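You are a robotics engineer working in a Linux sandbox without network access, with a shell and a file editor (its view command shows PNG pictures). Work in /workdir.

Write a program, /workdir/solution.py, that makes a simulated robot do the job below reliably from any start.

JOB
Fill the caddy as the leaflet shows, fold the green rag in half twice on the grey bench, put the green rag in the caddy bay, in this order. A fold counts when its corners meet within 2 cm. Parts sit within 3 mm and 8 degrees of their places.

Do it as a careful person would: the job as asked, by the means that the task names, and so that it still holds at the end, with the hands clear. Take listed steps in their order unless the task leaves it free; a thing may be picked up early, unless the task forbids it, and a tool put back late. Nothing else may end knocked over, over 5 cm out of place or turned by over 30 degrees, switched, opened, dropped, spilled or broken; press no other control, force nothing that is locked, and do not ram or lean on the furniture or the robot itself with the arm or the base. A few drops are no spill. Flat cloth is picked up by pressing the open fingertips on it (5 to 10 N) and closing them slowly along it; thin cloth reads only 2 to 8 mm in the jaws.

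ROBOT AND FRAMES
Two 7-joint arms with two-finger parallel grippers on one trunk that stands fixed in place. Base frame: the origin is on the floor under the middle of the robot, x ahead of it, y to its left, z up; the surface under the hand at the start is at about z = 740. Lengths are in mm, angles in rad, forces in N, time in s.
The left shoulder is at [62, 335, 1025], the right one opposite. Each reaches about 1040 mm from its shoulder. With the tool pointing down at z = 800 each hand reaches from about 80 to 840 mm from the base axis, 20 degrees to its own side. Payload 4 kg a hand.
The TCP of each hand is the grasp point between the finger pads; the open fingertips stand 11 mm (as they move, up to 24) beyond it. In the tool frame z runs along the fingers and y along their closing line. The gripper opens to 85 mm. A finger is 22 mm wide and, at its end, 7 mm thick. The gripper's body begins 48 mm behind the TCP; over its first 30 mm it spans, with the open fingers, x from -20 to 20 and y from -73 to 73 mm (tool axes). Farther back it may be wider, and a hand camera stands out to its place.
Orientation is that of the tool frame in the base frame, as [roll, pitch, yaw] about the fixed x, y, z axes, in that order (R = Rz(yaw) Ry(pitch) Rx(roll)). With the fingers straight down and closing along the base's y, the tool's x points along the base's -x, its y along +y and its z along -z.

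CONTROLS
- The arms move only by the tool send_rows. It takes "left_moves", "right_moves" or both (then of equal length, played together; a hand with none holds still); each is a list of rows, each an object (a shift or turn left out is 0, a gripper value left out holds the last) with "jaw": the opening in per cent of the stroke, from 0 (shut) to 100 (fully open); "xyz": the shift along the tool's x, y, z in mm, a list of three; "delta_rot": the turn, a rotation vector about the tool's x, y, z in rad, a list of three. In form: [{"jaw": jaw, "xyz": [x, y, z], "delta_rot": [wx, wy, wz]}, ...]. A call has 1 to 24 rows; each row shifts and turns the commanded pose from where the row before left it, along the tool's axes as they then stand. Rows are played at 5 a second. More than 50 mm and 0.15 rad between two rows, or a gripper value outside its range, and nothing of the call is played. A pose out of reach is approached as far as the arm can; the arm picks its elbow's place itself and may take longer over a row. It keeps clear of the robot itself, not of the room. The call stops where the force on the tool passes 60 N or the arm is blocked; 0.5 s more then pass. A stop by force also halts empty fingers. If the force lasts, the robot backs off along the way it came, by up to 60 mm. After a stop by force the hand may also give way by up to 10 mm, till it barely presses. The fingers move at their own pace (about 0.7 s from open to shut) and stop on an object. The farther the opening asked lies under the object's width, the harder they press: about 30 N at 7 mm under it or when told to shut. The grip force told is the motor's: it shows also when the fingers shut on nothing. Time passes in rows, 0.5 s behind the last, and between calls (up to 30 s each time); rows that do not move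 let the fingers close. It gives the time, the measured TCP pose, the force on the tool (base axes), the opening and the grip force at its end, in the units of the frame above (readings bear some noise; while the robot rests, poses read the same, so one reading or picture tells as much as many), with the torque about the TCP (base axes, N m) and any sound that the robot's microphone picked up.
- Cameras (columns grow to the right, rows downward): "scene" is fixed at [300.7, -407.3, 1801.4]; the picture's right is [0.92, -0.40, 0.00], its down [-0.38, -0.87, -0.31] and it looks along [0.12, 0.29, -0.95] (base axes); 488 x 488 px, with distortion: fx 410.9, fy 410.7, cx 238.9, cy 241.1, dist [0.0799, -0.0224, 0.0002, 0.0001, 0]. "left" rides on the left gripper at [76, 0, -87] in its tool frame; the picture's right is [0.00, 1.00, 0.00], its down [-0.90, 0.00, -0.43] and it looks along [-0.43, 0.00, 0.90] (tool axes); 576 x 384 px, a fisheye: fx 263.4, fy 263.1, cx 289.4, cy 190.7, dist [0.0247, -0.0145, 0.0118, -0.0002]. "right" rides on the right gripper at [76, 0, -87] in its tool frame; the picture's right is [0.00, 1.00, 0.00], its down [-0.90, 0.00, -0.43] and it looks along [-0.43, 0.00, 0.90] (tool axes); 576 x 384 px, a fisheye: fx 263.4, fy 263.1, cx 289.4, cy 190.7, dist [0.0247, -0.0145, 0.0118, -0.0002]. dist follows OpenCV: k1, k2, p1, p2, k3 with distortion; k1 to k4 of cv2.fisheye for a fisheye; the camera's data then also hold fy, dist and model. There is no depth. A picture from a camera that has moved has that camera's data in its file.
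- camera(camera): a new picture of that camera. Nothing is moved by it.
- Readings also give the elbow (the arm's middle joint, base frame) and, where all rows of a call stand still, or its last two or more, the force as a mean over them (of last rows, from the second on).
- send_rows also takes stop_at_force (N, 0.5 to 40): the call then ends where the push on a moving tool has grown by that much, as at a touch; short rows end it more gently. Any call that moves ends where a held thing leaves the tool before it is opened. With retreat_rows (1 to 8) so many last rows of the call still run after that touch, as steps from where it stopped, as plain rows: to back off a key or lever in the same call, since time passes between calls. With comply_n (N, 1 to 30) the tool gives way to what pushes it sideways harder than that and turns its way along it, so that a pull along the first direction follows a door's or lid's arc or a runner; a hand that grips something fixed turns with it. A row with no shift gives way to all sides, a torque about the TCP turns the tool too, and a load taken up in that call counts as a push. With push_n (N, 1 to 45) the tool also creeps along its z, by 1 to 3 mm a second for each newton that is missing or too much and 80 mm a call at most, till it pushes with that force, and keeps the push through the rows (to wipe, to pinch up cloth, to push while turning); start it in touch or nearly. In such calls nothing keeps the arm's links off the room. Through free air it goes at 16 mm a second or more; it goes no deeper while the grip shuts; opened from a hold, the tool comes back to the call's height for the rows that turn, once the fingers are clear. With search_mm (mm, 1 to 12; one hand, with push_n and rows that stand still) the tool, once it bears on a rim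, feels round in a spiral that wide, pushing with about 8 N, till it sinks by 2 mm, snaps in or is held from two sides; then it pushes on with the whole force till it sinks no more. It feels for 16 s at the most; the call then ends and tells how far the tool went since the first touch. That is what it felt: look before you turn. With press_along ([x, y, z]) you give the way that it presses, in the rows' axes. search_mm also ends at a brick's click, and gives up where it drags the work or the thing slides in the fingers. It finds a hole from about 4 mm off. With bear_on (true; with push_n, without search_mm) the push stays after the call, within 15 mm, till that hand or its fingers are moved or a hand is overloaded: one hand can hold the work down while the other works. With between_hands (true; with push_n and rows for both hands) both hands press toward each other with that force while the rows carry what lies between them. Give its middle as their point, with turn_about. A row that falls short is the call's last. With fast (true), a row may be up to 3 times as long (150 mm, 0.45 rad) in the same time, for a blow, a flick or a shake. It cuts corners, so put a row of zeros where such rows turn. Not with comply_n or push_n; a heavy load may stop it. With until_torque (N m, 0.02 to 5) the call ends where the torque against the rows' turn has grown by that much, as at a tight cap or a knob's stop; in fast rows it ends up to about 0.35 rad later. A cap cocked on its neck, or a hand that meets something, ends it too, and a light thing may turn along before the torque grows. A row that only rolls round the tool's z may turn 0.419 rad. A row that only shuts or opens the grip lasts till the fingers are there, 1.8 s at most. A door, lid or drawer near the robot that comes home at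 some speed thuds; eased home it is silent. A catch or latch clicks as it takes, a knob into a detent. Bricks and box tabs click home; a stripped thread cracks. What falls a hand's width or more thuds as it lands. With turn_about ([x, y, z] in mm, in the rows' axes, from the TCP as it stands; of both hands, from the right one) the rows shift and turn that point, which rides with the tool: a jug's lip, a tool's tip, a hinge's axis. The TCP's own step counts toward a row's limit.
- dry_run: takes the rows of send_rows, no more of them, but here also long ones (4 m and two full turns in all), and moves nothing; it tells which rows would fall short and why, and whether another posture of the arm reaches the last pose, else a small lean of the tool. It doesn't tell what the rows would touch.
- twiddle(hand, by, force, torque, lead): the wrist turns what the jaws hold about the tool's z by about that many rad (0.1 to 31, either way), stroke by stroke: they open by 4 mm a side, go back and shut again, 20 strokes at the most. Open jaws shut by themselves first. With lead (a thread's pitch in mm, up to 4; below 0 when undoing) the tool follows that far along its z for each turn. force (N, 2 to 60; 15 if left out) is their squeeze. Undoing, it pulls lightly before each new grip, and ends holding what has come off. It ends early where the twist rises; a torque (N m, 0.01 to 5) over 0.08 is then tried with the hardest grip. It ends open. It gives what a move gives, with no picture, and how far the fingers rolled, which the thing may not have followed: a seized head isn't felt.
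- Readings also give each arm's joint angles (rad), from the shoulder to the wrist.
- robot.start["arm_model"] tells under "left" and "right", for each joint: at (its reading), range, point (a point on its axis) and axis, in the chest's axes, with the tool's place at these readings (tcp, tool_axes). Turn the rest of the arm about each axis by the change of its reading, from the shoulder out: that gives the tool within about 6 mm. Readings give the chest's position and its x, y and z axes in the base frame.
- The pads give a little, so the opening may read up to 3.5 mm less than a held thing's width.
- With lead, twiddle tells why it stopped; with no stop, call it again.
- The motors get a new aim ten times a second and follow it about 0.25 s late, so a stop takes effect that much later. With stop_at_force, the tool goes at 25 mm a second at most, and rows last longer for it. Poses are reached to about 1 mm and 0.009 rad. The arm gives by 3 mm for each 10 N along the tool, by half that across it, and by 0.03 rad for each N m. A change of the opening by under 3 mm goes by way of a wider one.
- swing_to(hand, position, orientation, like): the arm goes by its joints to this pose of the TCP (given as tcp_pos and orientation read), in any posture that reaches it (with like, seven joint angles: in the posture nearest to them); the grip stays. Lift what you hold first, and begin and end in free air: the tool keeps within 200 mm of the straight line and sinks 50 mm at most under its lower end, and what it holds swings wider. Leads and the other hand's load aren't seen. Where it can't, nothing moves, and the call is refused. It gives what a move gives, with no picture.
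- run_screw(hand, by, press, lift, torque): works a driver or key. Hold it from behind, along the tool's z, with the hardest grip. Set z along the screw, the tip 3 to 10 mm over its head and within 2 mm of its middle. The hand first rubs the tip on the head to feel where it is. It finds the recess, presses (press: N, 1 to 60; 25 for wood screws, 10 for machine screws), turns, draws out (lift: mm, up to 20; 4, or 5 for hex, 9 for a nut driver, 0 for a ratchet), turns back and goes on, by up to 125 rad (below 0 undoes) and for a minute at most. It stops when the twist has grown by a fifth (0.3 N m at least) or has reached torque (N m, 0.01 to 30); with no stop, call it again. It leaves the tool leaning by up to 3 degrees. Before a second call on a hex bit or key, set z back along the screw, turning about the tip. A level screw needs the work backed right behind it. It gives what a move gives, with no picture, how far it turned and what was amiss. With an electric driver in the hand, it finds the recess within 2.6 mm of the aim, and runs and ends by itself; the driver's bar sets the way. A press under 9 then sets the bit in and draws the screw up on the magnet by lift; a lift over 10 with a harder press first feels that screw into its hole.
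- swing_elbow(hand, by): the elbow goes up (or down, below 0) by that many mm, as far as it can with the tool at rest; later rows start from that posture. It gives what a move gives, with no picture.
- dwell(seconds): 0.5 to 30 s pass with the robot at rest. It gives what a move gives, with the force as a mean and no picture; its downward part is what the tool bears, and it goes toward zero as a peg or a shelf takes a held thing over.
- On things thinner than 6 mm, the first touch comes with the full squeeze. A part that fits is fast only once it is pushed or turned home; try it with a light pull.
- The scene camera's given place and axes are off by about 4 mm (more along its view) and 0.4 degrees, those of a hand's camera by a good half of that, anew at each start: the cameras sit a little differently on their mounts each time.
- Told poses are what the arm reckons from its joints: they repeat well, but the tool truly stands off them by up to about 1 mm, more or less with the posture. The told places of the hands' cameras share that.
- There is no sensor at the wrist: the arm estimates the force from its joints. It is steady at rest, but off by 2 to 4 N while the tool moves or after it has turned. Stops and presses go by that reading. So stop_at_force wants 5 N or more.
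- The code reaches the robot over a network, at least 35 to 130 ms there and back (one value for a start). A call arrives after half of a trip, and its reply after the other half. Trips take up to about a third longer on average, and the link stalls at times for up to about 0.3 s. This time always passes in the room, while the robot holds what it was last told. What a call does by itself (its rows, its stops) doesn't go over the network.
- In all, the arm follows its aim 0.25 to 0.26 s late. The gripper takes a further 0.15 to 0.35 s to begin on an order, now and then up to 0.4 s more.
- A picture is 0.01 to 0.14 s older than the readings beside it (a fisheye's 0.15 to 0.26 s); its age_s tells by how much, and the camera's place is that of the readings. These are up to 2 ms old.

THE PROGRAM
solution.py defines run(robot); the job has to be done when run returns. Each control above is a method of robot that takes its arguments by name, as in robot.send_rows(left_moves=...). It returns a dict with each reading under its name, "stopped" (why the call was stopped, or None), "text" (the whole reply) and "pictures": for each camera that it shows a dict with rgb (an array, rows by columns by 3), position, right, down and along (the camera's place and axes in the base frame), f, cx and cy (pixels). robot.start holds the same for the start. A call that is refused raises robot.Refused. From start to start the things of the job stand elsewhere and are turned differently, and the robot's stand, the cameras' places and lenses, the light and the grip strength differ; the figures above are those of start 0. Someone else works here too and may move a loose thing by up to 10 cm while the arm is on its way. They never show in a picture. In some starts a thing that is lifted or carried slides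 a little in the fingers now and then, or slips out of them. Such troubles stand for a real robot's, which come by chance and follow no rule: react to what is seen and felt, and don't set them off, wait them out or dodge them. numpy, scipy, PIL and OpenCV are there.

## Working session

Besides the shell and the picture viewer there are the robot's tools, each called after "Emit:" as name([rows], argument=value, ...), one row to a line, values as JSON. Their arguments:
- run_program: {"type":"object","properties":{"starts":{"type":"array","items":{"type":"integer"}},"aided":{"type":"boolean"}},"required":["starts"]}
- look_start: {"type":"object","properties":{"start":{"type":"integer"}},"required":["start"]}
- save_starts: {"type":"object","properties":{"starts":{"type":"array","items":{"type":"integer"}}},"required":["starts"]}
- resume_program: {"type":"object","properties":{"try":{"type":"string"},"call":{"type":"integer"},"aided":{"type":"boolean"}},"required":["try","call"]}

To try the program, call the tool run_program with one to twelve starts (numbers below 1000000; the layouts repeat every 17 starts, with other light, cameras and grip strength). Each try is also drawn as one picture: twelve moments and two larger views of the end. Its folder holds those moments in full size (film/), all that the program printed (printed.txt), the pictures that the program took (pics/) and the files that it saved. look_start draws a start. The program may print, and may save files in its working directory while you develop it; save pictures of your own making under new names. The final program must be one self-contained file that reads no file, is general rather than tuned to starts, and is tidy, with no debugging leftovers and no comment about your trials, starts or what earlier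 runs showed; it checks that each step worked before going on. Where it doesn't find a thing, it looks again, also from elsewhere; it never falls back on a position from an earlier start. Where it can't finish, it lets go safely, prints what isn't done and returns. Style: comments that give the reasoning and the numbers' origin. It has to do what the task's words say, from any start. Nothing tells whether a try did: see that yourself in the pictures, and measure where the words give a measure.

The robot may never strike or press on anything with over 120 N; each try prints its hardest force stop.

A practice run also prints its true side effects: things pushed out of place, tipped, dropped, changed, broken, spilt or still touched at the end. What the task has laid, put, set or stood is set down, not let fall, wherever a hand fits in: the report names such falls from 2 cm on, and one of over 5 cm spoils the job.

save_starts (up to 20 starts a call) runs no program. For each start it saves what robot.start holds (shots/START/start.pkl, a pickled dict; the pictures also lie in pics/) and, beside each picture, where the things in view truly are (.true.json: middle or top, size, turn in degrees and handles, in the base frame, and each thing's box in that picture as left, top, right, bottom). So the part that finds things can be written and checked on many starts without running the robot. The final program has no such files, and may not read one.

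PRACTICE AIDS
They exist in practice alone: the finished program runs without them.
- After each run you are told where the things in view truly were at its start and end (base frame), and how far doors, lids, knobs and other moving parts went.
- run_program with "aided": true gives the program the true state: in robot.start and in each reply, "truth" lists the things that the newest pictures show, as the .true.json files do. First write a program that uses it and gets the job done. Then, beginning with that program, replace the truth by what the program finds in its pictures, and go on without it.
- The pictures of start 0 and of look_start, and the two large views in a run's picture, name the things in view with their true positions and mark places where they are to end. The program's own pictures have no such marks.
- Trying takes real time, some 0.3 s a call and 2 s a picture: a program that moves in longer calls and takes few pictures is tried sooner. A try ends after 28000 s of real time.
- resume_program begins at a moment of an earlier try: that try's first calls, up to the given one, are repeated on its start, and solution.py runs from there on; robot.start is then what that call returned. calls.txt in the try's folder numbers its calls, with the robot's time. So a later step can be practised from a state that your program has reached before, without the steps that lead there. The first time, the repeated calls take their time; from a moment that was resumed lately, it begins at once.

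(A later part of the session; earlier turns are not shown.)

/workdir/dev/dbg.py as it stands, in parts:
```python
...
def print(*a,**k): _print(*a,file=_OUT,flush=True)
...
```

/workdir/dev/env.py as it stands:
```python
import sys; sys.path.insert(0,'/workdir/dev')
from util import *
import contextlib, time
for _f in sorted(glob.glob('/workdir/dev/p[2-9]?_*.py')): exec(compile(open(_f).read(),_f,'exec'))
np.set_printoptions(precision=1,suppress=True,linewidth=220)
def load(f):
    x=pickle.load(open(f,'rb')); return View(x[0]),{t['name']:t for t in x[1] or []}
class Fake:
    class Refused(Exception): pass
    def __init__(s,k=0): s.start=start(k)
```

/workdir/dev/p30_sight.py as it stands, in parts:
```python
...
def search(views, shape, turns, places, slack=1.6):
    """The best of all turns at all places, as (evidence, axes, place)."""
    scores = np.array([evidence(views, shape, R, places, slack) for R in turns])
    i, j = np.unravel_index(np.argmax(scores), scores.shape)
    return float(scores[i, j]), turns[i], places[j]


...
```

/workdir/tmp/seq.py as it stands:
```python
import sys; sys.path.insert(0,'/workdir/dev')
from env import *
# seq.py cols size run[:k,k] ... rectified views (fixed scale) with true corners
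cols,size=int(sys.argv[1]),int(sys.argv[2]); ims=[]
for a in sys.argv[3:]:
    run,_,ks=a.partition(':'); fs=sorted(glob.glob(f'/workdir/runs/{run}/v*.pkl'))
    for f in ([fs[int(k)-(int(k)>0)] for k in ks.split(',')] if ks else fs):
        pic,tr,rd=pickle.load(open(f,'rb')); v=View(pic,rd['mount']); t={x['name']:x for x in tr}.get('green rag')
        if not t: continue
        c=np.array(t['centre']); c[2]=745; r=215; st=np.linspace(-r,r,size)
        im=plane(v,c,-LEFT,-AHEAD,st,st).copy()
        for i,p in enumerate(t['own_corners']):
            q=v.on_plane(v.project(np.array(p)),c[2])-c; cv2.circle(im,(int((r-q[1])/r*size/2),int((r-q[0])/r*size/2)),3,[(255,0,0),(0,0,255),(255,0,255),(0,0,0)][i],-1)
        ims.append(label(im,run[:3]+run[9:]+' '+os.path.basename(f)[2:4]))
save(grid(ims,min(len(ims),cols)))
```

Emit:
run_program(starts=[0,1,3,5,6,7,8,10,11,12,13,14], aided=true)

```text
start 0: the program ran to its end; ended at 372 s after 160 calls; force stops 0; side effects: none; picture: runs/051_start0/film.png
truly, at the start (base frame, mm): paint caddy middle [492.0, -81.0, 757.0], turned -95.0 degrees; orange dropper bottle middle [410.0, -421.0, 787.0], turned -20.0 degrees; brown dropper bottle middle [363.0, -315.0, 779.0], turned 171.0 degrees; grey dropper bottle middle [343.0, -450.0, 779.0], turned -26.0 degrees; yellow pigment jar middle [598.0, -497.0, 761.0], turned -53.0 degrees; white rinsing cup middle [408.0, -501.0, 772.0], turned 14.0 degrees; red stippling brush middle [460.0, -385.0, 818.0], turned -90.0 degrees; green rag middle [520.0, 229.0, 759.0], its own corners [[514.0, 293.0, 763.0], [443.0, 257.0, 745.0], [611.0, 113.0, 741.0], [623.0, 260.0, 741.0]], 35% lying open; grey bench top [725.0, -20.0, 740.0], turned -90.0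 degrees; caddy bay top [487.0, -143.0, 746.0], turned -95.0 degrees; bottle board middle [465.0, -385.0, 753.0], turned -90.0 degrees; paint caddy leaflet middle [811.0, -142.0, 873.0], turned -83.0 degrees
truly, at the end (base frame, mm): paint caddy middle [492.0, -81.0, 757.0], turned -95.0 degrees; orange dropper bottle middle [410.0, -421.0, 787.0], turned -20.0 degrees; brown dropper bottle middle [363.0, -315.0, 779.0], turned 171.0 degrees; grey dropper bottle middle [343.0, -450.0, 779.0], turned -26.0 degrees; yellow pigment jar middle [598.0, -497.0, 761.0], turned -53.0 degrees; white rinsing cup middle [408.0, -501.0, 772.0], turned 14.0 degrees; red stippling brush middle [460.0, -385.0, 818.0], turned -90.0 degrees; green rag middle [537.0, 321.0, 743.0], its own corners [[612.0, 468.0, 743.0], [578.0, 184.0, 750.0], [425.0, 164.0, 745.0], [388.0, 456.0, 741.0]], 77% lying open; grey bench top [725.0, -20.0, 740.0], turned -90.0 degrees; caddy bay top [487.0, -143.0, 746.0], turned -95.0 degrees; orange t-shirt middle [922.0, 478.0, 784.0], its own corners (two of the hem, then the upper outer ends) [[828.0, 470.0, 743.0], [932.0, 497.0, 742.0], [841.0, 349.0, 752.0], [853.0, 538.0, 741.0]], the middle of its top edge [1032.0, 446.0, 745.0], 12% lying open; rusty roadside barrier middle [655.0, 813.0, 752.0], turned -86.0 degrees; paint caddy leaflet middle [811.0, -142.0, 873.0], turned -83.0 degrees; orange pigment tin middle [775.0, 843.0, 749.0], turned -100.0 degrees

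start 1: the program ran to its end; ended at 311 s after 133 calls; force stops 0; side effects: none; picture: runs/051_start1/film.png
truly, at the start (base frame, mm): paint caddy middle [553.0, -85.0, 757.0], turned 72.0 degrees; orange dropper bottle middle [379.0, -378.0, 779.0], turned -81.0 degrees; brown dropper bottle middle [452.0, -418.0, 787.0], turned -132.0 degrees; grey dropper bottle middle [611.0, -415.0, 779.0], turned 62.0 degrees; yellow pigment jar middle [672.0, -418.0, 761.0], turned -35.0 degrees; white rinsing cup middle [604.0, -330.0, 768.0], turned 23.0 degrees; red stippling brush middle [487.0, -417.0, 818.0], turned -97.0 degrees; green rag middle [531.0, 202.0, 760.0], its own corners [[538.0, 252.0, 741.0], [454.0, 192.0, 741.0], [600.0, 253.0, 761.0], [632.0, 218.0, 741.0]], 21% lying open; grey bench top [775.0, -70.0, 740.0], turned -90.0 degrees; caddy bay top [572.0, -26.0, 746.0], turned 72.0 degrees; bottle board middle [492.0, -418.0, 753.0], turned -97.0 degrees; paint caddy leaflet middle [873.0, -187.0, 873.0], turned -80.0 degrees
truly, at the end (base frame, mm): paint caddy middle [553.0, -85.0, 757.0], turned 72.0 degrees; orange dropper bottle middle [379.0, -378.0, 779.0], turned -81.0 degrees; brown dropper bottle middle [452.0, -418.0, 787.0], turned -132.0 degrees; grey dropper bottle middle [611.0, -415.0, 779.0], turned 62.0 degrees; yellow pigment jar middle [672.0, -418.0, 761.0], turned -35.0 degrees; white rinsing cup middle [604.0, -330.0, 768.0], turned 23.0 degrees; red stippling brush middle [487.0, -417.0, 818.0], turned -97.0 degrees; green rag middle [575.0, 329.0, 743.0], its own corners [[665.0, 478.0, 752.0], [462.0, 457.0, 757.0], [432.0, 184.0, 741.0], [652.0, 201.0, 764.0]], 83% lying open; grey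 bench top [775.0, -70.0, 740.0], turned -90.0 degrees; caddy bay top [572.0, -26.0, 746.0], turned 72.0 degrees; orange t-shirt middle [972.0, 428.0, 784.0], its own corners (two of the hem, then the upper outer ends) [[878.0, 419.0, 743.0], [982.0, 447.0, 742.0], [891.0, 299.0, 752.0], [903.0, 487.0, 741.0]], the middle of its top edge [1082.0, 395.0, 745.0], 12% lying open; rusty roadside barrier middle [705.0, 763.0, 752.0], turned -86.0 degrees; orange pigment tin middle [825.0, 792.0, 749.0], turned -100.0 degrees; paint caddy leaflet middle [873.0, -187.0, 873.0], turned -80.0 degrees

start 3: the program ran to its end; ended at 405 s after 166 calls; force stops 0; side effects: none; picture: runs/051_start3/film.png
truly, at the start (base frame, mm): paint caddy middle [438.0, -218.0, 757.0], turned 102.0 degrees; orange dropper bottle middle [605.0, -649.0, 779.0], turned -97.0 degrees; brown dropper bottle middle [558.0, -640.0, 779.0], turned 130.0 degrees; grey dropper bottle middle [295.0, -559.0, 779.0], turned -57.0 degrees; yellow pigment jar middle [430.0, -565.0, 769.0], turned -8.0 degrees; white rinsing cup middle [289.0, -496.0, 768.0], turned 7.0 degrees; red stippling brush middle [438.0, -521.0, 818.0], turned -87.0 degrees; green rag middle [492.0, 45.0, 761.0], its own corners [[470.0, 107.0, 741.0], [407.0, 51.0, 743.0], [452.0, 25.0, 779.0], [575.0, 111.0, 741.0]], 24% lying open; grey bench top [675.0, -170.0, 740.0], turned -90.0 degrees; caddy bay top [425.0, -158.0, 746.0], turned 102.0 degrees; bottle board middle [443.0, -521.0, 753.0], turned -87.0 degrees; paint caddy leaflet middle [762.0, -254.0, 873.0], turned -90.0 degrees
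truly, at the end (base frame, mm): paint caddy middle [438.0, -218.0, 757.0], turned 102.0 degrees; orange dropper bottle middle [605.0, -649.0, 779.0], turned -97.0 degrees; brown dropper bottle middle [558.0, -640.0, 779.0], turned 130.0 degrees; grey dropper bottle middle [295.0, -559.0, 779.0], turned -57.0 degrees; yellow pigment jar middle [430.0, -565.0, 769.0], turned -8.0 degrees; white rinsing cup middle [289.0, -496.0, 768.0], turned 7.0 degrees; red stippling brush middle [438.0, -521.0, 818.0], turned -87.0 degrees; green rag middle [577.0, 250.0, 746.0], its own corners [[608.0, 47.0, 745.0], [552.0, 318.0, 743.0], [447.0, 373.0, 741.0], [561.0, 292.0, 743.0]], 34% lying open; grey bench top [675.0, -170.0, 740.0], turned -90.0 degrees; caddy bay top [425.0, -158.0, 746.0], turned 102.0 degrees; orange t-shirt middle [872.0, 328.0, 784.0], its own corners (two of the hem, then the upper outer ends) [[778.0, 320.0, 743.0], [882.0, 347.0, 742.0], [791.0, 199.0, 752.0], [803.0, 388.0, 741.0]], the middle of its top edge [982.0, 296.0, 745.0], 12% lying open; rusty roadside barrier middle [605.0, 663.0, 752.0], turned -86.0 degrees; paint caddy leaflet middle [762.0, -254.0, 873.0], turned -90.0 degrees; orange pigment tin middle [725.0, 693.0, 749.0], turned -100.0 degrees

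start 5: the program ran to its end; ended at 405 s after 176 calls; force stops 0; side effects: none; picture: runs/051_start5/film.png
truly, at the start (base frame, mm): paint caddy middle [495.0, -194.0, 757.0], turned 78.0 degrees; orange dropper bottle middle [393.0, -491.0, 779.0], turned -88.0 degrees; brown dropper bottle middle [427.0, -538.0, 779.0], turned -67.0 degrees; grey dropper bottle middle [628.0, -422.0, 779.0], turned 55.0 degrees; yellow pigment jar middle [418.0, -622.0, 761.0], turned 23.0 degrees; white rinsing cup middle [444.0, -706.0, 768.0], turned 161.0 degrees; red stippling brush middle [572.0, -613.0, 818.0], turned -90.0 degrees; green rag middle [534.0, 106.0, 768.0], its own corners [[560.0, 150.0, 744.0], [464.0, 121.0, 741.0], [493.0, 109.0, 788.0], [656.0, 127.0, 741.0]], 21% lying open; caddy bay top [508.0, -134.0, 746.0], turned 78.0 degrees; bottle board middle [577.0, -613.0, 753.0], turned -90.0 degrees
truly, at the end (base frame, mm): paint caddy middle [495.0, -194.0, 757.0], turned 78.0 degrees; orange dropper bottle middle [393.0, -491.0, 779.0], turned -88.0 degrees; brown dropper bottle middle [427.0, -538.0, 779.0], turned -67.0 degrees; grey dropper bottle middle [628.0, -422.0, 779.0], turned 55.0 degrees; yellow pigment jar middle [418.0, -622.0, 761.0], turned 23.0 degrees; white rinsing cup middle [444.0, -706.0, 768.0], turned 161.0 degrees; red stippling brush middle [572.0, -613.0, 818.0], turned -90.0 degrees; green rag middle [631.0, 262.0, 749.0], its own corners [[515.0, 328.0, 741.0], [618.0, 319.0, 756.0], [671.0, 85.0, 746.0], [627.0, 348.0, 746.0]], 31% lying open; caddy bay top [508.0, -134.0, 746.0], turned 78.0 degrees; orange t-shirt middle [972.0, 328.0, 784.0], its own corners (two of the hem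, then the upper outer ends) [[878.0, 319.0, 743.0], [982.0, 347.0, 742.0], [891.0, 199.0, 752.0], [903.0, 387.0, 741.0]], the middle of its top edge [1082.0, 295.0, 745.0], 12% lying open; rusty roadside barrier middle [705.0, 663.0, 752.0], turned -86.0 degrees; paint caddy leaflet middle [813.0, -254.0, 873.0], turned -79.0 degrees; orange pigment tin middle [825.0, 692.0, 749.0], turned -100.0 degrees

start 6: the program ran to its end; ended at 369 s after 153 calls; force stops 0; side effects: none; picture: runs/051_start6/film.png
truly, at the start (base frame, mm): paint caddy middle [551.0, -118.0, 757.0], turned -97.0 degrees; orange dropper bottle middle [419.0, -465.0, 779.0], turned 145.0 degrees; brown dropper bottle middle [411.0, -411.0, 779.0], turned 22.0 degrees; grey dropper bottle middle [506.0, -519.0, 787.0], turned -104.0 degrees; yellow pigment jar middle [585.0, -365.0, 769.0], turned 100.0 degrees; white rinsing cup middle [637.0, -498.0, 768.0], turned -93.0 degrees; red stippling brush middle [519.0, -432.0, 818.0], turned -94.0 degrees; green rag middle [518.0, 212.0, 764.0], its own corners [[528.0, 263.0, 741.0], [433.0, 227.0, 743.0], [498.0, 241.0, 809.0], [627.0, 235.0, 741.0]], 24% lying open; grey bench top [775.0, -70.0, 740.0], turned -90.0 degrees; caddy bay top [543.0, -180.0, 746.0], turned -97.0 degrees; bottle board middle [524.0, -432.0, 753.0], turned -94.0 degrees; paint caddy leaflet middle [847.0, -185.0, 873.0], turned -100.0 degrees
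truly, at the end (base frame, mm): paint caddy middle [551.0, -118.0, 757.0], turned -97.0 degrees; orange dropper bottle middle [419.0, -465.0, 779.0], turned 145.0 degrees; brown dropper bottle middle [411.0, -411.0, 779.0], turned 22.0 degrees; grey dropper bottle middle [506.0, -519.0, 787.0], turned -104.0 degrees; yellow pigment jar middle [585.0, -365.0, 769.0], turned 100.0 degrees; white rinsing cup middle [637.0, -498.0, 768.0], turned -93.0 degrees; red stippling brush middle [519.0, -432.0, 818.0], turned -94.0 degrees; green rag middle [621.0, 342.0, 748.0], its own corners [[474.0, 474.0, 741.0], [638.0, 379.0, 743.0], [650.0, 146.0, 749.0], [624.0, 408.0, 746.0]], 37% lying open; grey bench top [775.0, -70.0, 740.0], turned -90.0 degrees; caddy bay top [543.0, -180.0, 746.0], turned -97.0 degrees; orange t-shirt middle [972.0, 428.0, 784.0], its own corners (two of the hem, then the upper outer ends) [[878.0, 420.0, 743.0], [982.0, 447.0, 742.0], [891.0, 299.0, 752.0], [903.0, 488.0, 741.0]], the middle of its top edge [1082.0, 396.0, 745.0], 12% lying open; rusty roadside barrier middle [705.0, 763.0, 752.0], turned -86.0 degrees; paint caddy leaflet middle [847.0, -185.0, 873.0], turned -100.0 degrees; orange pigment tin middle [825.0, 793.0, 749.0], turned -100.0 degrees

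start 7: the program ran to its end; ended at 378 s after 161 calls; force stops 0; side effects: paint rag is still touched; picture: runs/051_start7/film.png
truly, at the start (base frame, mm): paint caddy middle [503.0, -161.0, 757.0], turned 74.0 degrees; orange dropper bottle middle [356.0, -534.0, 779.0], turned 50.0 degrees; brown dropper bottle middle [344.0, -604.0, 779.0], turned 17.0 degrees; grey dropper bottle middle [403.0, -435.0, 779.0], turned -105.0 degrees; yellow pigment jar middle [446.0, -609.0, 761.0], turned 75.0 degrees; white rinsing cup middle [340.0, -421.0, 768.0], turned -22.0 degrees; red stippling brush middle [507.0, -474.0, 818.0], turned -86.0 degrees; green rag middle [503.0, 131.0, 761.0], its own corners [[513.0, 172.0, 741.0], [409.0, 126.0, 749.0], [466.0, 164.0, 791.0], [602.0, 200.0, 742.0]], 22% lying open; grey bench top [725.0, -120.0, 740.0], turned -90.0 degrees; caddy bay top [520.0, -102.0, 746.0], turned 74.0 degrees; bottle board middle [512.0, -474.0, 753.0], turned -86.0 degrees
truly, at the end (base frame, mm): paint caddy middle [503.0, -161.0, 757.0], turned 74.0 degrees; orange dropper bottle middle [356.0, -534.0, 779.0], turned 50.0 degrees; brown dropper bottle middle [344.0, -604.0, 779.0], turned 17.0 degrees; grey dropper bottle middle [403.0, -435.0, 779.0], turned -105.0 degrees; yellow pigment jar middle [446.0, -609.0, 761.0], turned 75.0 degrees; white rinsing cup middle [340.0, -421.0, 768.0], turned -22.0 degrees; red stippling brush middle [507.0, -474.0, 818.0], turned -86.0 degrees; green rag middle [537.0, 351.0, 761.0], its own corners [[447.0, 368.0, 741.0], [504.0, 301.0, 741.0], [481.0, 298.0, 741.0], [454.0, 344.0, 741.0]], 20% lying open; caddy bay top [520.0, -102.0, 746.0], turned 74.0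 degrees; bottle board middle [512.0, -474.0, 753.0], turned -86.0 degrees; rusty roadside barrier middle [655.0, 713.0, 752.0], turned -86.0 degrees

start 8: the program ran to its end; ended at 330 s after 144 calls; force stops 0; side effects: paint rag is still touched; picture: runs/051_start8/film.png
truly, at the start (base frame, mm): paint caddy middle [525.0, -154.0, 757.0], turned 66.0 degrees; orange dropper bottle middle [616.0, -393.0, 779.0], turned -40.0 degrees; brown dropper bottle middle [591.0, -543.0, 779.0], turned -94.0 degrees; grey dropper bottle middle [652.0, -538.0, 779.0], turned 79.0 degrees; yellow pigment jar middle [547.0, -405.0, 769.0], turned -11.0 degrees; white rinsing cup middle [428.0, -530.0, 774.0], turned 101.0 degrees; red stippling brush middle [500.0, -488.0, 818.0], turned -90.0 degrees; green rag middle [505.0, 169.0, 763.0], its own corners [[521.0, 202.0, 741.0], [424.0, 175.0, 741.0], [454.0, 184.0, 781.0], [628.0, 207.0, 741.0]], 20% lying open; grey bench top [775.0, -120.0, 740.0], turned -90.0 degrees; caddy bay top [550.0, -97.0, 746.0], turned 66.0 degrees; bottle board middle [505.0, -488.0, 753.0], turned -90.0 degrees; paint caddy leaflet middle [852.0, -236.0, 873.0], turned -95.0 degrees
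truly, at the end (base frame, mm): paint caddy middle [525.0, -154.0, 757.0], turned 66.0 degrees; orange dropper bottle middle [616.0, -393.0, 779.0], turned -40.0 degrees; brown dropper bottle middle [591.0, -543.0, 779.0], turned -94.0 degrees; grey dropper bottle middle [652.0, -538.0, 779.0], turned 79.0 degrees; yellow pigment jar middle [547.0, -405.0, 769.0], turned -11.0 degrees; white rinsing cup middle [428.0, -530.0, 774.0], turned 101.0 degrees; red stippling brush middle [500.0, -488.0, 818.0], turned -90.0 degrees; green rag middle [656.0, 262.0, 758.0], its own corners [[685.0, 237.0, 741.0], [665.0, 212.0, 741.0], [623.0, 415.0, 773.0], [627.0, 342.0, 758.0]], 19% lying open; grey bench top [775.0, -120.0, 740.0], turned -90.0 degrees; caddy bay top [550.0, -97.0, 746.0], turned 66.0 degrees; orange t-shirt middle [972.0, 378.0, 784.0], its own corners (two of the hem, then the upper outer ends) [[878.0, 370.0, 743.0], [982.0, 397.0, 742.0], [891.0, 249.0, 752.0], [903.0, 438.0, 741.0]], the middle of its top edge [1082.0, 346.0, 745.0], 12% lying open; paint caddy leaflet middle [852.0, -236.0, 873.0], turned -95.0 degrees

start 10: the program ran to its end; ended at 356 s after 150 calls; force stops 0; side effects: none; picture: runs/051_start10/film.png
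truly, at the start (base frame, mm): paint caddy middle [469.0, -215.0, 757.0], turned -79.0 degrees; orange dropper bottle middle [382.0, -634.0, 787.0], turned -115.0 degrees; brown dropper bottle middle [538.0, -566.0, 779.0], turned 158.0 degrees; grey dropper bottle middle [296.0, -470.0, 779.0], turned 39.0 degrees; yellow pigment jar middle [440.0, -551.0, 769.0], turned 130.0 degrees; white rinsing cup middle [345.0, -707.0, 772.0], turned -6.0 degrees; red stippling brush middle [416.0, -593.0, 818.0], turned -93.0 degrees; green rag middle [450.0, 39.0, 764.0], its own corners [[456.0, 72.0, 741.0], [363.0, 25.0, 741.0], [389.0, 52.0, 790.0], [538.0, 79.0, 741.0]], 19% lying open; grey bench top [675.0, -220.0, 740.0], turned -90.0 degrees; caddy bay top [481.0, -276.0, 746.0], turned -79.0 degrees; bottle board middle [421.0, -593.0, 753.0], turned -93.0 degrees; paint caddy leaflet middle [762.0, -331.0, 873.0], turned -86.0 degrees
truly, at the end (base frame, mm): paint caddy middle [466.0, -217.0, 757.0], turned -80.0 degrees; orange dropper bottle middle [382.0, -634.0, 787.0], turned -115.0 degrees; brown dropper bottle middle [538.0, -566.0, 779.0], turned 158.0 degrees; grey dropper bottle middle [296.0, -470.0, 779.0], turned 39.0 degrees; yellow pigment jar middle [440.0, -551.0, 769.0], turned 130.0 degrees; white rinsing cup middle [345.0, -707.0, 772.0], turned -6.0 degrees; red stippling brush middle [416.0, -593.0, 818.0], turned -93.0 degrees; green rag middle [487.0, -273.0, 750.0], its own corners [[537.0, -196.0, 748.0], [546.0, -193.0, 749.0], [545.0, -191.0, 750.0], [537.0, -198.0, 760.0]], 27% lying open; grey bench top [675.0, -220.0, 740.0], turned -90.0 degrees; caddy bay top [476.0, -278.0, 746.0], turned -80.0 degrees; bottle board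 middle [421.0, -593.0, 753.0], turned -93.0 degrees; paint caddy leaflet middle [762.0, -331.0, 873.0], turned -86.0 degrees

start 11: the program ran to its end; ended at 391 s after 163 calls; force stops 0; side effects: paint rag is still touched; picture: runs/051_start11/film.png
truly, at the start (base frame, mm): paint caddy middle [535.0, -97.0, 757.0], turned -99.0 degrees; orange dropper bottle middle [681.0, -437.0, 779.0], turned 11.0 degrees; brown dropper bottle middle [653.0, -518.0, 779.0], turned 106.0 degrees; grey dropper bottle middle [386.0, -511.0, 779.0], turned 7.0 degrees; yellow pigment jar middle [423.0, -411.0, 761.0], turned 65.0 degrees; white rinsing cup middle [413.0, -589.0, 768.0], turned 54.0 degrees; red stippling brush middle [537.0, -488.0, 818.0], turned -87.0 degrees; green rag middle [552.0, 155.0, 762.0], its own corners [[527.0, 211.0, 759.0], [487.0, 166.0, 741.0], [561.0, 141.0, 794.0], [658.0, 171.0, 741.0]], 24% lying open; grey bench top [775.0, -120.0, 740.0], turned -90.0 degrees; caddy bay top [525.0, -158.0, 746.0], turned -99.0 degrees; bottle board middle [542.0, -488.0, 753.0], turned -87.0 degrees
truly, at the end (base frame, mm): paint caddy middle [535.0, -97.0, 757.0], turned -99.0 degrees; orange dropper bottle middle [681.0, -437.0, 779.0], turned 11.0 degrees; brown dropper bottle middle [653.0, -518.0, 779.0], turned 106.0 degrees; grey dropper bottle middle [386.0, -511.0, 779.0], turned 7.0 degrees; yellow pigment jar middle [423.0, -411.0, 761.0], turned 65.0 degrees; white rinsing cup middle [413.0, -589.0, 768.0], turned 54.0 degrees; red stippling brush middle [537.0, -488.0, 818.0], turned -87.0 degrees; green rag middle [589.0, 383.0, 757.0], its own corners [[503.0, 428.0, 741.0], [572.0, 323.0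, 741.0], [535.0, 322.0, 741.0], [505.0, 374.0, 741.0]], 20% lying open; grey bench top [775.0, -120.0, 740.0], turned -90.0 degrees; caddy bay top [525.0, -158.0, 746.0], turned -99.0 degrees; bottle board middle [542.0, -488.0, 753.0], turned -87.0 degrees; rusty roadside barrier middle [705.0, 713.0, 752.0], turned -86.0 degrees; orange t-shirt middle [972.0, 378.0, 784.0], its own corners (two of the hem, then the upper outer ends) [[878.0, 370.0, 743.0], [982.0, 397.0, 742.0], [891.0, 249.0, 752.0], [903.0, 438.0, 741.0]], the middle of its top edge [1082.0, 346.0, 745.0], 12% lying open; orange pigment tin middle [825.0, 743.0, 749.0], turned -100.0 degrees

start 12: the program ran to its end; ended at 382 s after 159 calls; force stops 0; side effects: paint rag is still touched; picture: runs/051_start12/film.png
truly, at the start (base frame, mm): paint caddy middle [489.0, -94.0, 757.0], turned 72.0 degrees; orange dropper bottle middle [444.0, -558.0, 779.0], turned -46.0 degrees; brown dropper bottle middle [427.0, -359.0, 787.0], turned 166.0 degrees; grey dropper bottle middle [579.0, -421.0, 752.0], turned -98.0 degrees; yellow pigment jar middle [354.0, -342.0, 761.0], turned -113.0 degrees; white rinsing cup middle [654.0, -600.0, 768.0], turned 24.0 degrees; red stippling brush middle [469.0, -410.0, 818.0], turned -94.0 degrees; green rag middle [503.0, 232.0, 765.0], its own corners [[511.0, 268.0, 762.0], [406.0, 253.0, 744.0], [456.0, 277.0, 788.0], [608.0, 265.0, 741.0]], 21% lying open; grey bench top [725.0, -70.0, 740.0], turned -90.0 degrees; caddy bay top [508.0, -35.0, 746.0], turned 72.0 degrees; bottle board middle [474.0, -410.0, 753.0], turned -94.0 degrees; paint caddy leaflet middle [779.0, -157.0, 873.0], turned -92.0 degrees
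truly, at the end (base frame, mm): paint caddy middle [489.0, -94.0, 757.0], turned 72.0 degrees; orange dropper bottle middle [444.0, -558.0, 779.0], turned -46.0 degrees; brown dropper bottle middle [427.0, -359.0, 787.0], turned 166.0 degrees; grey dropper bottle middle [579.0, -421.0, 752.0], turned -98.0 degrees; yellow pigment jar middle [354.0, -342.0, 761.0], turned -113.0 degrees; white rinsing cup middle [654.0, -600.0, 768.0], turned 24.0 degrees; red stippling brush middle [469.0, -410.0, 818.0], turned -94.0 degrees; green rag middle [531.0, 400.0, 757.0], its own corners [[454.0, 397.0, 741.0], [448.0, 435.0, 741.0], [442.0, 415.0, 741.0], [457.0, 412.0, 741.0]], 21% lying open; caddy bay top [508.0, -35.0, 746.0], turned 72.0 degrees; bottle board middle [474.0, -410.0, 753.0], turned -94.0 degrees; rusty roadside barrier middle [655.0, 763.0, 752.0], turned -86.0 degrees; orange t-shirt middle [922.0, 428.0, 784.0], its own corners (two of the hem, then the upper outer ends) [[828.0, 420.0, 743.0], [932.0, 447.0, 742.0], [841.0, 299.0, 752.0], [853.0, 488.0, 741.0]], the middle of its top edge [1032.0, 396.0, 745.0], 12% lying open

start 13: the program ran to its end; ended at 302 s after 124 calls; force stops 0; side effects: none; picture: runs/051_start13/film.png
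truly, at the start (base frame, mm): paint caddy middle [386.0, -133.0, 757.0], turned 111.0 degrees; orange dropper bottle middle [480.0, -621.0, 779.0], turned -28.0 degrees; brown dropper bottle middle [489.0, -397.0, 779.0], turned -45.0 degrees; grey dropper bottle middle [247.0, -416.0, 779.0], turned -87.0 degrees; yellow pigment jar middle [370.0, -505.0, 769.0], turned -92.0 degrees; white rinsing cup middle [522.0, -494.0, 768.0], turned 79.0 degrees; red stippling brush middle [350.0, -447.0, 818.0], turned -94.0 degrees; green rag middle [415.0, 176.0, 764.0], its own corners [[432.0, 210.0, 741.0], [338.0, 187.0, 741.0], [344.0, 195.0, 778.0], [511.0, 211.0, 741.0]], 19% lying open; grey bench top [625.0, -70.0, 740.0], turned -90.0 degrees; caddy bay top [364.0, -74.0, 746.0], turned 111.0 degrees; bottle board middle [355.0, -448.0, 753.0], turned -94.0 degrees; paint caddy leaflet middle [710.0, -179.0, 873.0], turned -76.0 degrees
truly, at the end (base frame, mm): paint caddy middle [386.0, -133.0, 757.0], turned 111.0 degrees; orange dropper bottle middle [480.0, -621.0, 779.0], turned -28.0 degrees; brown dropper bottle middle [489.0, -397.0, 779.0], turned -45.0 degrees; grey dropper bottle middle [247.0, -416.0, 779.0], turned -87.0 degrees; yellow pigment jar middle [370.0, -505.0, 769.0], turned -92.0 degrees; white rinsing cup middle [522.0, -494.0, 768.0], turned 79.0 degrees; red stippling brush middle [350.0, -447.0, 818.0], turned -94.0 degrees; green rag middle [480.0, 287.0, 744.0], its own corners [[525.0, 416.0, 742.0], [329.0, 387.0, 743.0], [387.0, 178.0, 744.0], [481.0, 179.0, 743.0]], 64% lying open; grey bench top [625.0, -70.0, 740.0], turned -90.0 degrees; caddy bay top [364.0, -74.0, 746.0], turned 111.0 degrees; paint caddy leaflet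 middle [710.0, -179.0, 873.0], turned -76.0 degrees; rusty roadside barrier middle [555.0, 763.0, 752.0], turned -86.0 degrees; orange t-shirt middle [822.0, 428.0, 784.0], its own corners (two of the hem, then the upper outer ends) [[728.0, 419.0, 743.0], [832.0, 447.0, 742.0], [741.0, 299.0, 752.0], [753.0, 487.0, 741.0]], the middle of its top edge [932.0, 395.0, 745.0], 12% lying open

start 14: the program ran to its end; ended at 349 s after 157 calls; force stops 0; side effects: paint caddy is still touched; picture: runs/051_start14/film.png
truly, at the start (base frame, mm): paint caddy middle [512.0, -195.0, 757.0], turned -91.0 degrees; orange dropper bottle middle [613.0, -446.0, 779.0], turned 31.0 degrees; brown dropper bottle middle [634.0, -731.0, 779.0], turned 31.0 degrees; grey dropper bottle middle [658.0, -603.0, 779.0], turned -88.0 degrees; yellow pigment jar middle [422.0, -461.0, 761.0], turned -178.0 degrees; white rinsing cup middle [502.0, -713.0, 768.0], turned -146.0 degrees; red stippling brush middle [510.0, -535.0, 818.0], turned -90.0 degrees; green rag middle [501.0, 127.0, 763.0], its own corners [[530.0, 158.0, 741.0], [412.0, 128.0, 741.0], [480.0, 184.0, 763.0], [598.0, 123.0, 741.0]], 21% lying open; grey bench top [775.0, -170.0, 740.0], turned -90.0 degrees; caddy bay top [511.0, -257.0, 746.0], turned -91.0 degrees; bottle board middle [515.0, -535.0, 753.0], turned -90.0 degrees
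truly, at the end (base frame, mm): paint caddy middle [510.0, -196.0, 757.0], turned -91.0 degrees; orange dropper bottle middle [613.0, -446.0, 779.0], turned 31.0 degrees; brown dropper bottle middle [634.0, -731.0, 779.0], turned 31.0 degrees; grey dropper bottle middle [658.0, -603.0, 779.0], turned -88.0 degrees; yellow pigment jar middle [422.0, -461.0, 761.0], turned -178.0 degrees; white rinsing cup middle [502.0, -713.0, 768.0], turned -146.0 degrees; red stippling brush middle [510.0, -535.0, 818.0], turned -90.0 degrees; green rag middle [518.0, -258.0, 755.0], its own corners [[586.0, -323.0, 756.0], [586.0, -320.0, 750.0], [577.0, -266.0, 747.0], [578.0, -320.0, 788.0]], 24% lying open; grey bench top [775.0, -170.0, 740.0], turned -90.0 degrees; caddy bay top [509.0, -258.0, 746.0], turned -91.0 degrees; bottle board middle [515.0, -535.0, 753.0], turned -90.0 degrees; paint caddy leaflet middle [857.0, -284.0, 873.0], turned -96.0 degrees
```

```bash
cd /workdir; cat > tmp/rb.py <<'E'
import sys,glob,re
for d in sorted(glob.glob(f'/workdir/runs/{sys.argv[1]}_start*'),key=lambda s:int(s.split('start')[1])):
    out=[]
    for l in open(d+'/out.txt'):
        l=l.rstrip(); m=re.match(r'\[(\d+) v(\d+) t=(\d+)\] (.*)',l)
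        if not m: out.append('{'+l.strip()[:90]+'}'); continue
        n,v,t,s=m.groups()
        if s.startswith('layout'): continue
        if s.startswith('pinch'): s=re.sub(r' w| c',' ',s[6:]).replace('6.5 ','').replace('L ','L').replace('R ','R'); out.append(s+';')
        elif s.startswith('laid'): p=s.split(); out.append(f'laid {p[2]} {p[4]} |')
        elif s.startswith(('held','off','QUARTER','STOWED')) and len(sys.argv)<3: out.append(s.split()[0]+' '+re.search(r'max (\d+)',s)[1]+(' '+s[s.index('centre'):s.index(' None')] if 'centre' in s else ''))
        else: out.append(f'<{t}s v{v} {s[:110]}>'.replace(', ',','))
    print(d.split('/')[-1],' '.join(out))
E
python3 tmp/rb.py 051
```

```text
051_start0 <22s v1 OPEN> L2.9 2@36; R2.9 0@51; laid 348 0.42 | L2.1 1@13; laid 201 0.66 | L2.5 2@25 R2.5 3@27; laid 253 0.75 | L2.5 1@29 R2.5 0@26; laid 241 0.82 | <200s v6 FOLD1 line at [142.1,142.3] z [9,4,1,1]> L2.5 1@57 R2.5 0@64; laid 236 0.49 | <253s v7 TROUBLE the first fold came out 297 by 150 mm> {rag: the first fold came out 297 by 150 mm} <264s v8 OPEN> L2.1 0@29; R0.0 1@45; 8.0 R2.5 1@45; laid 367 0.44 | L2.5 0@28; laid 224 0.72 | <372s v10 TIME>
051_start1 <21s v1 OPEN> L4.4 3@20; L10.0 0@34; R2.8 2@38; laid 307 0.47 | L2.4 3@17; laid 227 0.49 | <161s v5 OPEN> L2.8 0@44; R3.6 2@39; laid 348 0.35 | L6.0 3@25; 5.0 L2.8 1@30; laid 199 0.66 | L2.8 0@27 R2.4 3@28; laid 244 0.76 | <311s v8 TIME>
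051_start3 <24s v1 OPEN> L4.4 3@19; L1.6 0@23; R2.4 2@32; laid 406 0.38 | L3.2 1@11; laid 211 0.31 | <174s v5 OPEN> L2.4 0@41; R2.4 2@39; laid 318 0.37 | L4.0 1@26; 5.0 L2.8 3@35; laid 228 0.29 | <293s v8 OPEN> L3.2 2@47; R2.4 0@50; laid 346 0.34 | L4.8 3@21; 5.0 L6.8 3@36; laid 229 0.3 | <404s v10 TIME>
051_start5 <24s v1 OPEN> L4.4 3@28; L4.1 1@23; R2.0 2@32; laid 310 0.43 | L2.4 2@28; laid 225 0.74 | L2.4 1@27 R2.4 0@29; laid 243 0.81 | L2.4 2@24 R2.4 3@27; laid 259 0.8 | L2.4 1@24 R2.4 0@28; laid 259 0.7 | <264s v8 OPEN> L4.1 2@12; L3.1 0@16; R2.7 2@43; laid 301 0.36 | L3.1 1@29; laid 199 0.29 | <405s v11 TIME>
051_start6 <22s v1 OPEN> L3.1 3@22; R2.4 1@43; laid 244 0.43 | L2.4 1@18; laid 198 0.74 | L2.4 2@23 R2.4 3@26; laid 264 0.73 | L2.4 1@23 R2.4 0@23; laid 259 0.77 | L2.4 2@24 R2.4 3@27; laid 256 0.73 | <251s v7 OPEN> L2.4 0@42; R2.9 2@42; laid 335 0.42 | L3.6 1@15; 5.0 L3.6 1@28; laid 207 0.35 | <369s v9 TIME>
051_start7 <21s v1 OPEN> L3.2 3@67; R2.7 1@47; laid 206 0.38 | {rag: the way is blocked by the other arm} <91s v4 OPEN> L3.2 3@27; R11.6 0@51; laid 204 0.44 | L1.9 1@18; laid 219 0.56 | L2.4 2@28 R2.4 3@14; laid 252 0.73 | L2.7 1@32 R2.4 0@28; laid 239 0.8 | <282s v9 FOLD1 line at [127.4,144.4] z [1,3,1,1]> L2.4 1@58 R2.4 0@64; laid 237 0.46 | <329s v10 HALF top-bottom [[-15,6],[-6,8]] z [1,-15,-9,1] [286.1 144.    0.9]> held 33 off 14 QUARTER 14 <370s v12 TROUBLE the hand does not fit into the bay> {rag: the hand does not fit into the bay} <378s v12 TIME>
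051_start8 <21s v1 OPEN> L3.1 3@37; R0.0 1@48; 8.0 R2.1 1@30; laid 261 0.38 | {rag: the way is blocked by the other arm} <112s v4 OPEN> {!54 STOP stopped in row 2 (left hand): the held thing left the tool; the commanded pose is} {rag: stopped in row 2 (left hand): the held thing left the tool; the commanded pose is now} <140s v5 OPEN> L0.7 1@82; 8.0 L2.8 1@68; R3.1 2@42; laid 229 0.23 | {rag: the way is blocked by the other arm} <226s v8 OPEN> L8.4 1@57; L3.1 3@39; R6.3 1@46; laid 223 0.16 | {rag: the way is blocked by the other arm} <330s v11 TIME>
051_start10 <19s v1 OPEN> L2.9 3@20; R4.0 1@82; laid 220 0.24 | {rag: the way is blocked by the other arm} <100s v4 OPEN> L2.5 1@28; R2.9 2@41; laid 370 0.38 | L2.5 3@23; laid 220 0.75 | L2.5 0@27 R2.5 3@20; laid 252 0.79 | <248s v8 FOLD1 line at [141.7,142.5] z [8,5,5,3]> L2.5 0@63 R2.5 3@57; laid 241 0.48 | <293s v9 HALF top-bottom [[-9,-5],[-7,-6]] z [-13,-1,8,1] [295.4 143.    0.9]> held 10 off 12 QUARTER 12 held 11 off 11 STOWED 11 centre [6.2 2.9 4. ] <356s v12 END max 11 x [-4,5,4,-4] y [-2,2,4,-4] z [8,9,10,20]>
051_start11 <24s v1 OPEN> L0.8 3@29; 8.0 L4.1 3@24; L2.4 1@40; R2.0 3@47; laid 310 0.42 | L2.4 2@25; laid 217 0.63 | L2.4 1@22 R2.0 0@28; laid 244 0.67 | L2.4 2@21 R2.4 3@37; laid 255 0.77 | L2.4 1@21 R2.4 0@31; laid 257 0.79 | <299s v8 FOLD1 line at [144.3,145.2] z [11,3,1,8]> L2.4 1@57 R2.0 0@65; laid 228 0.46 | <345s v9 HALF top-bottom [[0,4],[-19,2]] z [1,-15,-13,14] [291.4 151.7   0.9]> held 19 off 18 QUARTER 18 <384s v11 TROUBLE the hand does not fit into the bay> {rag: the hand does not fit into the bay} <391s v11 TIME>
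051_start12 <22s v1 OPEN> L2.5 3@24; R3.5 1@41; laid 286 0.37 | {rag: the way is blocked by the other arm} <102s v4 OPEN> L2.5 3@42; R2.0 1@46; laid 356 0.44 | L2.5 0@28; laid 238 0.77 | L2.5 3@32 R2.5 2@23; laid 252 0.81 | L2.5 0@30 R2.5 1@23; laid 260 0.81 | <295s v9 FOLD1 line at [145.6,147.9] z [9,6,1,1]> L2.5 0@59 R2.5 1@61; laid 241 0.44 | <336s v10 HALF top-bottom [[-11,0],[-8,5]] z [-11,1,2,-1] [289.8 143.6   0.9]> held 13 off 16 QUARTER 16 <374s v12 TROUBLE the hand does not fit into the bay> {rag: the hand does not fit into the bay} <382s v12 TIME>
051_start13 <21s v1 OPEN> L2.8 3@23; {rag: the right hand cannot reach [498. 317. 765.]} <68s v3 OPEN> L2.1 1@39; R2.3 3@40; laid 341 0.58 | L2.1 0@25; laid 249 0.6 | L2.3 1@26 R6.4 2@24; <204s v6 OPEN> L2.3 0@5; {rag: the way is blocked by the other arm} L2.3 1@27 R6.4 2@23; <246s v7 OPEN> L2.3 0@1; {rag: the way is blocked by the other arm} L2.3 1@26 R6.0 2@23; <287s v8 OPEN> L2.1 1@40; {rag: the way is blocked by the other arm} <302s v8 TIME>
051_start14 <19s v1 OPEN> L2.8 3@29; R2.0 1@43; laid 300 0.54 | L2.0 0@23; laid 233 0.54 | <116s v4 OPEN> L2.0 3@39; R2.0 1@36; laid 375 0.41 | L2.4 0@24; laid 226 0.79 | L2.4 3@23 R2.4 2@24; laid 265 0.81 | <253s v8 FOLD1 line at [144.2,144.5] z [1,3,4,3]> L2.4 3@59 R2.4 2@58; laid 248 0.48 | <291s v9 HALF top-bottom [[-4,-2],[-41,5]] z [10,4,1,-3] [304.8 145.4   0.9]> held 50 off 17 QUARTER 17 held 57 {!155 ["left hand out of reach, : row 3 (row 3: the arm would meet the robot's body; short } <346s v11 TROUBLE a move fell short> {rag: a move fell short} <349s v11 TIME>
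```

```bash
cd /workdir; export OMP_NUM_THREADS=1; python3 tmp/seq.py 7 224 051_start5:4,5,6,7,8,10,11 051_start6:3,4,5,6,7,8,9 051_start3:3,4,5,6,7,9,10 051_start1:4,5,6,7,8 051_start14:3,4 051_start0:3,4,5,6,7 051_start13:5,6
```

```text
(no output)
```

View /workdir/tmp/a.png

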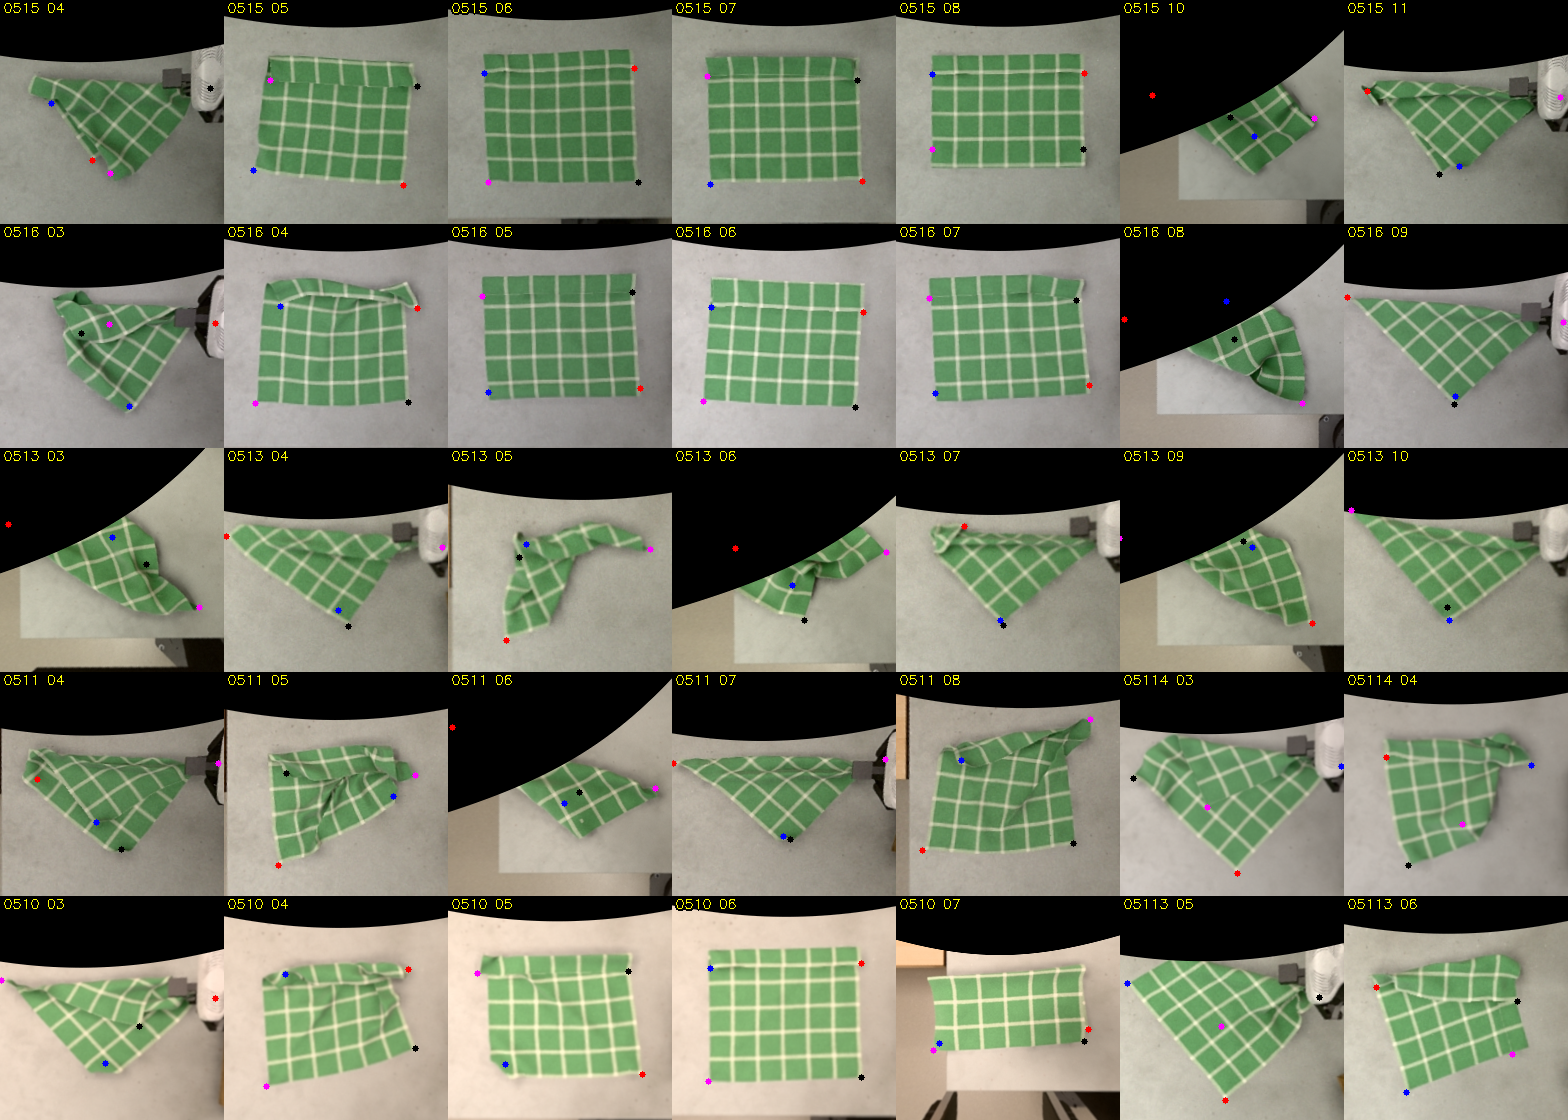

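```bash
cd /workdir; cat dev/t_scoop.py | cut -c1-220; for d in runs/02[0-9]_* runs/03[0-4]_* runs/01[6-9]_*; do if grep -qi "scoop\|try" $d/out.txt 2>/dev/null; then echo "== $d"; grep -i "scoop\|try\|take" $d/out.txt | cut -c1-170 | head -12; fi; done | head -70
```

```text
def run(robot):
    robot.start.setdefault('arm_model',ARM)
    rig=Rig(robot)
    try:
        site=Site(rig); w=RagWork(rig,site); left=w.left
        sheet,middle,e=w.half(); rig.look=lambda c:None; n=np.cross(e,UP); o=w._order
        for way,ids,(inside,outside,thick,push,count,off) in zip((-1,1),(o[:2],o[2:]),VAR):
            c=corners(rig); out=way*e
            edge=sheet.border(middle+RAG/2*out-20*n,out,40)+20*n
            edge=edge+out*max((c[ids]-edge)@out)+off*n
            width=inside+outside
            h=Hold(left,edge+(outside-width/2)*out,n,width=width,scoop=out,thickness=thick)
            try: w.take(h,push=push,count=count)
            except Trouble as t: note(rig,t)
            c1=corners(rig)
            left.go(left.shifted(50*UP-35*out,90),touching=['bench']); rig.wait(.5); left.look(); c2=corners(rig)
            note(rig,way,(inside,outside,thick,push,count,off),'w',left.width,'in',((c-c1)[ids]@out).round(),((c-c2)[ids]@out).round(),'z',(c2[ids,2]-740).round())
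            left.go(left.shifted(-52*UP+50*out,90),touching=['bench']); w.let_go(left)
    except Trouble as e: note(rig,'TROUBLE',e)
    except Exception: print(_tb.format_exc()[-900:])
```

```bash
cd /workdir; for d in runs/0[1-3][0-9]_*; do if grep -q ") w " $d/out.txt 2>/dev/null; then echo "== $d"; grep ") w " $d/out.txt | cut -c1-150; fi; done | head -40; grep -h "pinch\|take" runs/0{19,20,21,22,23,24,25,26,27}_*/out.txt 2>/dev/null | grep -i "second\|fold" | head
```

```text
== runs/029_start15
[11 v2 t=231] -1 (28, 12, 7, 6, 12, 0) w 1.2 in [11. 13.] [ 4. 22.] z [ 2. 40.]
[22 v3 t=249] 1 (28, 12, 10, 6, 12, 0) w 2.0 in [12. 17.] [50. 54.] z [65. 70.]
== runs/030_start15
[10 v1 t=231] -1 (28, 12, 10, 6, 12, 0) w 1.2 in [ 8. 12.] [ 6. 23.] z [ 3. 38.]
[20 v1 t=249] 1 (28, 12, 4, 6, 12, 0) w 2.0 in [ 4. 14.] [ 3. 57.] z [14. 89.]
== runs/031_start15
[10 v1 t=230] -1 (28, 12, 14, 6, 12, 0) w 0.3 in [10. 12.] [ 5. 25.] z [ 1. 37.]
[20 v1 t=249] 1 (28, 12, 7, 15, 12, 0) w 2.0 in [10. 11.] [ 9. 42.] z [13. 61.]
rag: no second corner can be taken
rag: no second corner can be taken
rag: no second corner can be taken
rag: no second corner can be taken
rag: no second corner can be taken
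rag: no second corner can be taken
rag: no second corner can be taken
rag: no second corner can be taken
```

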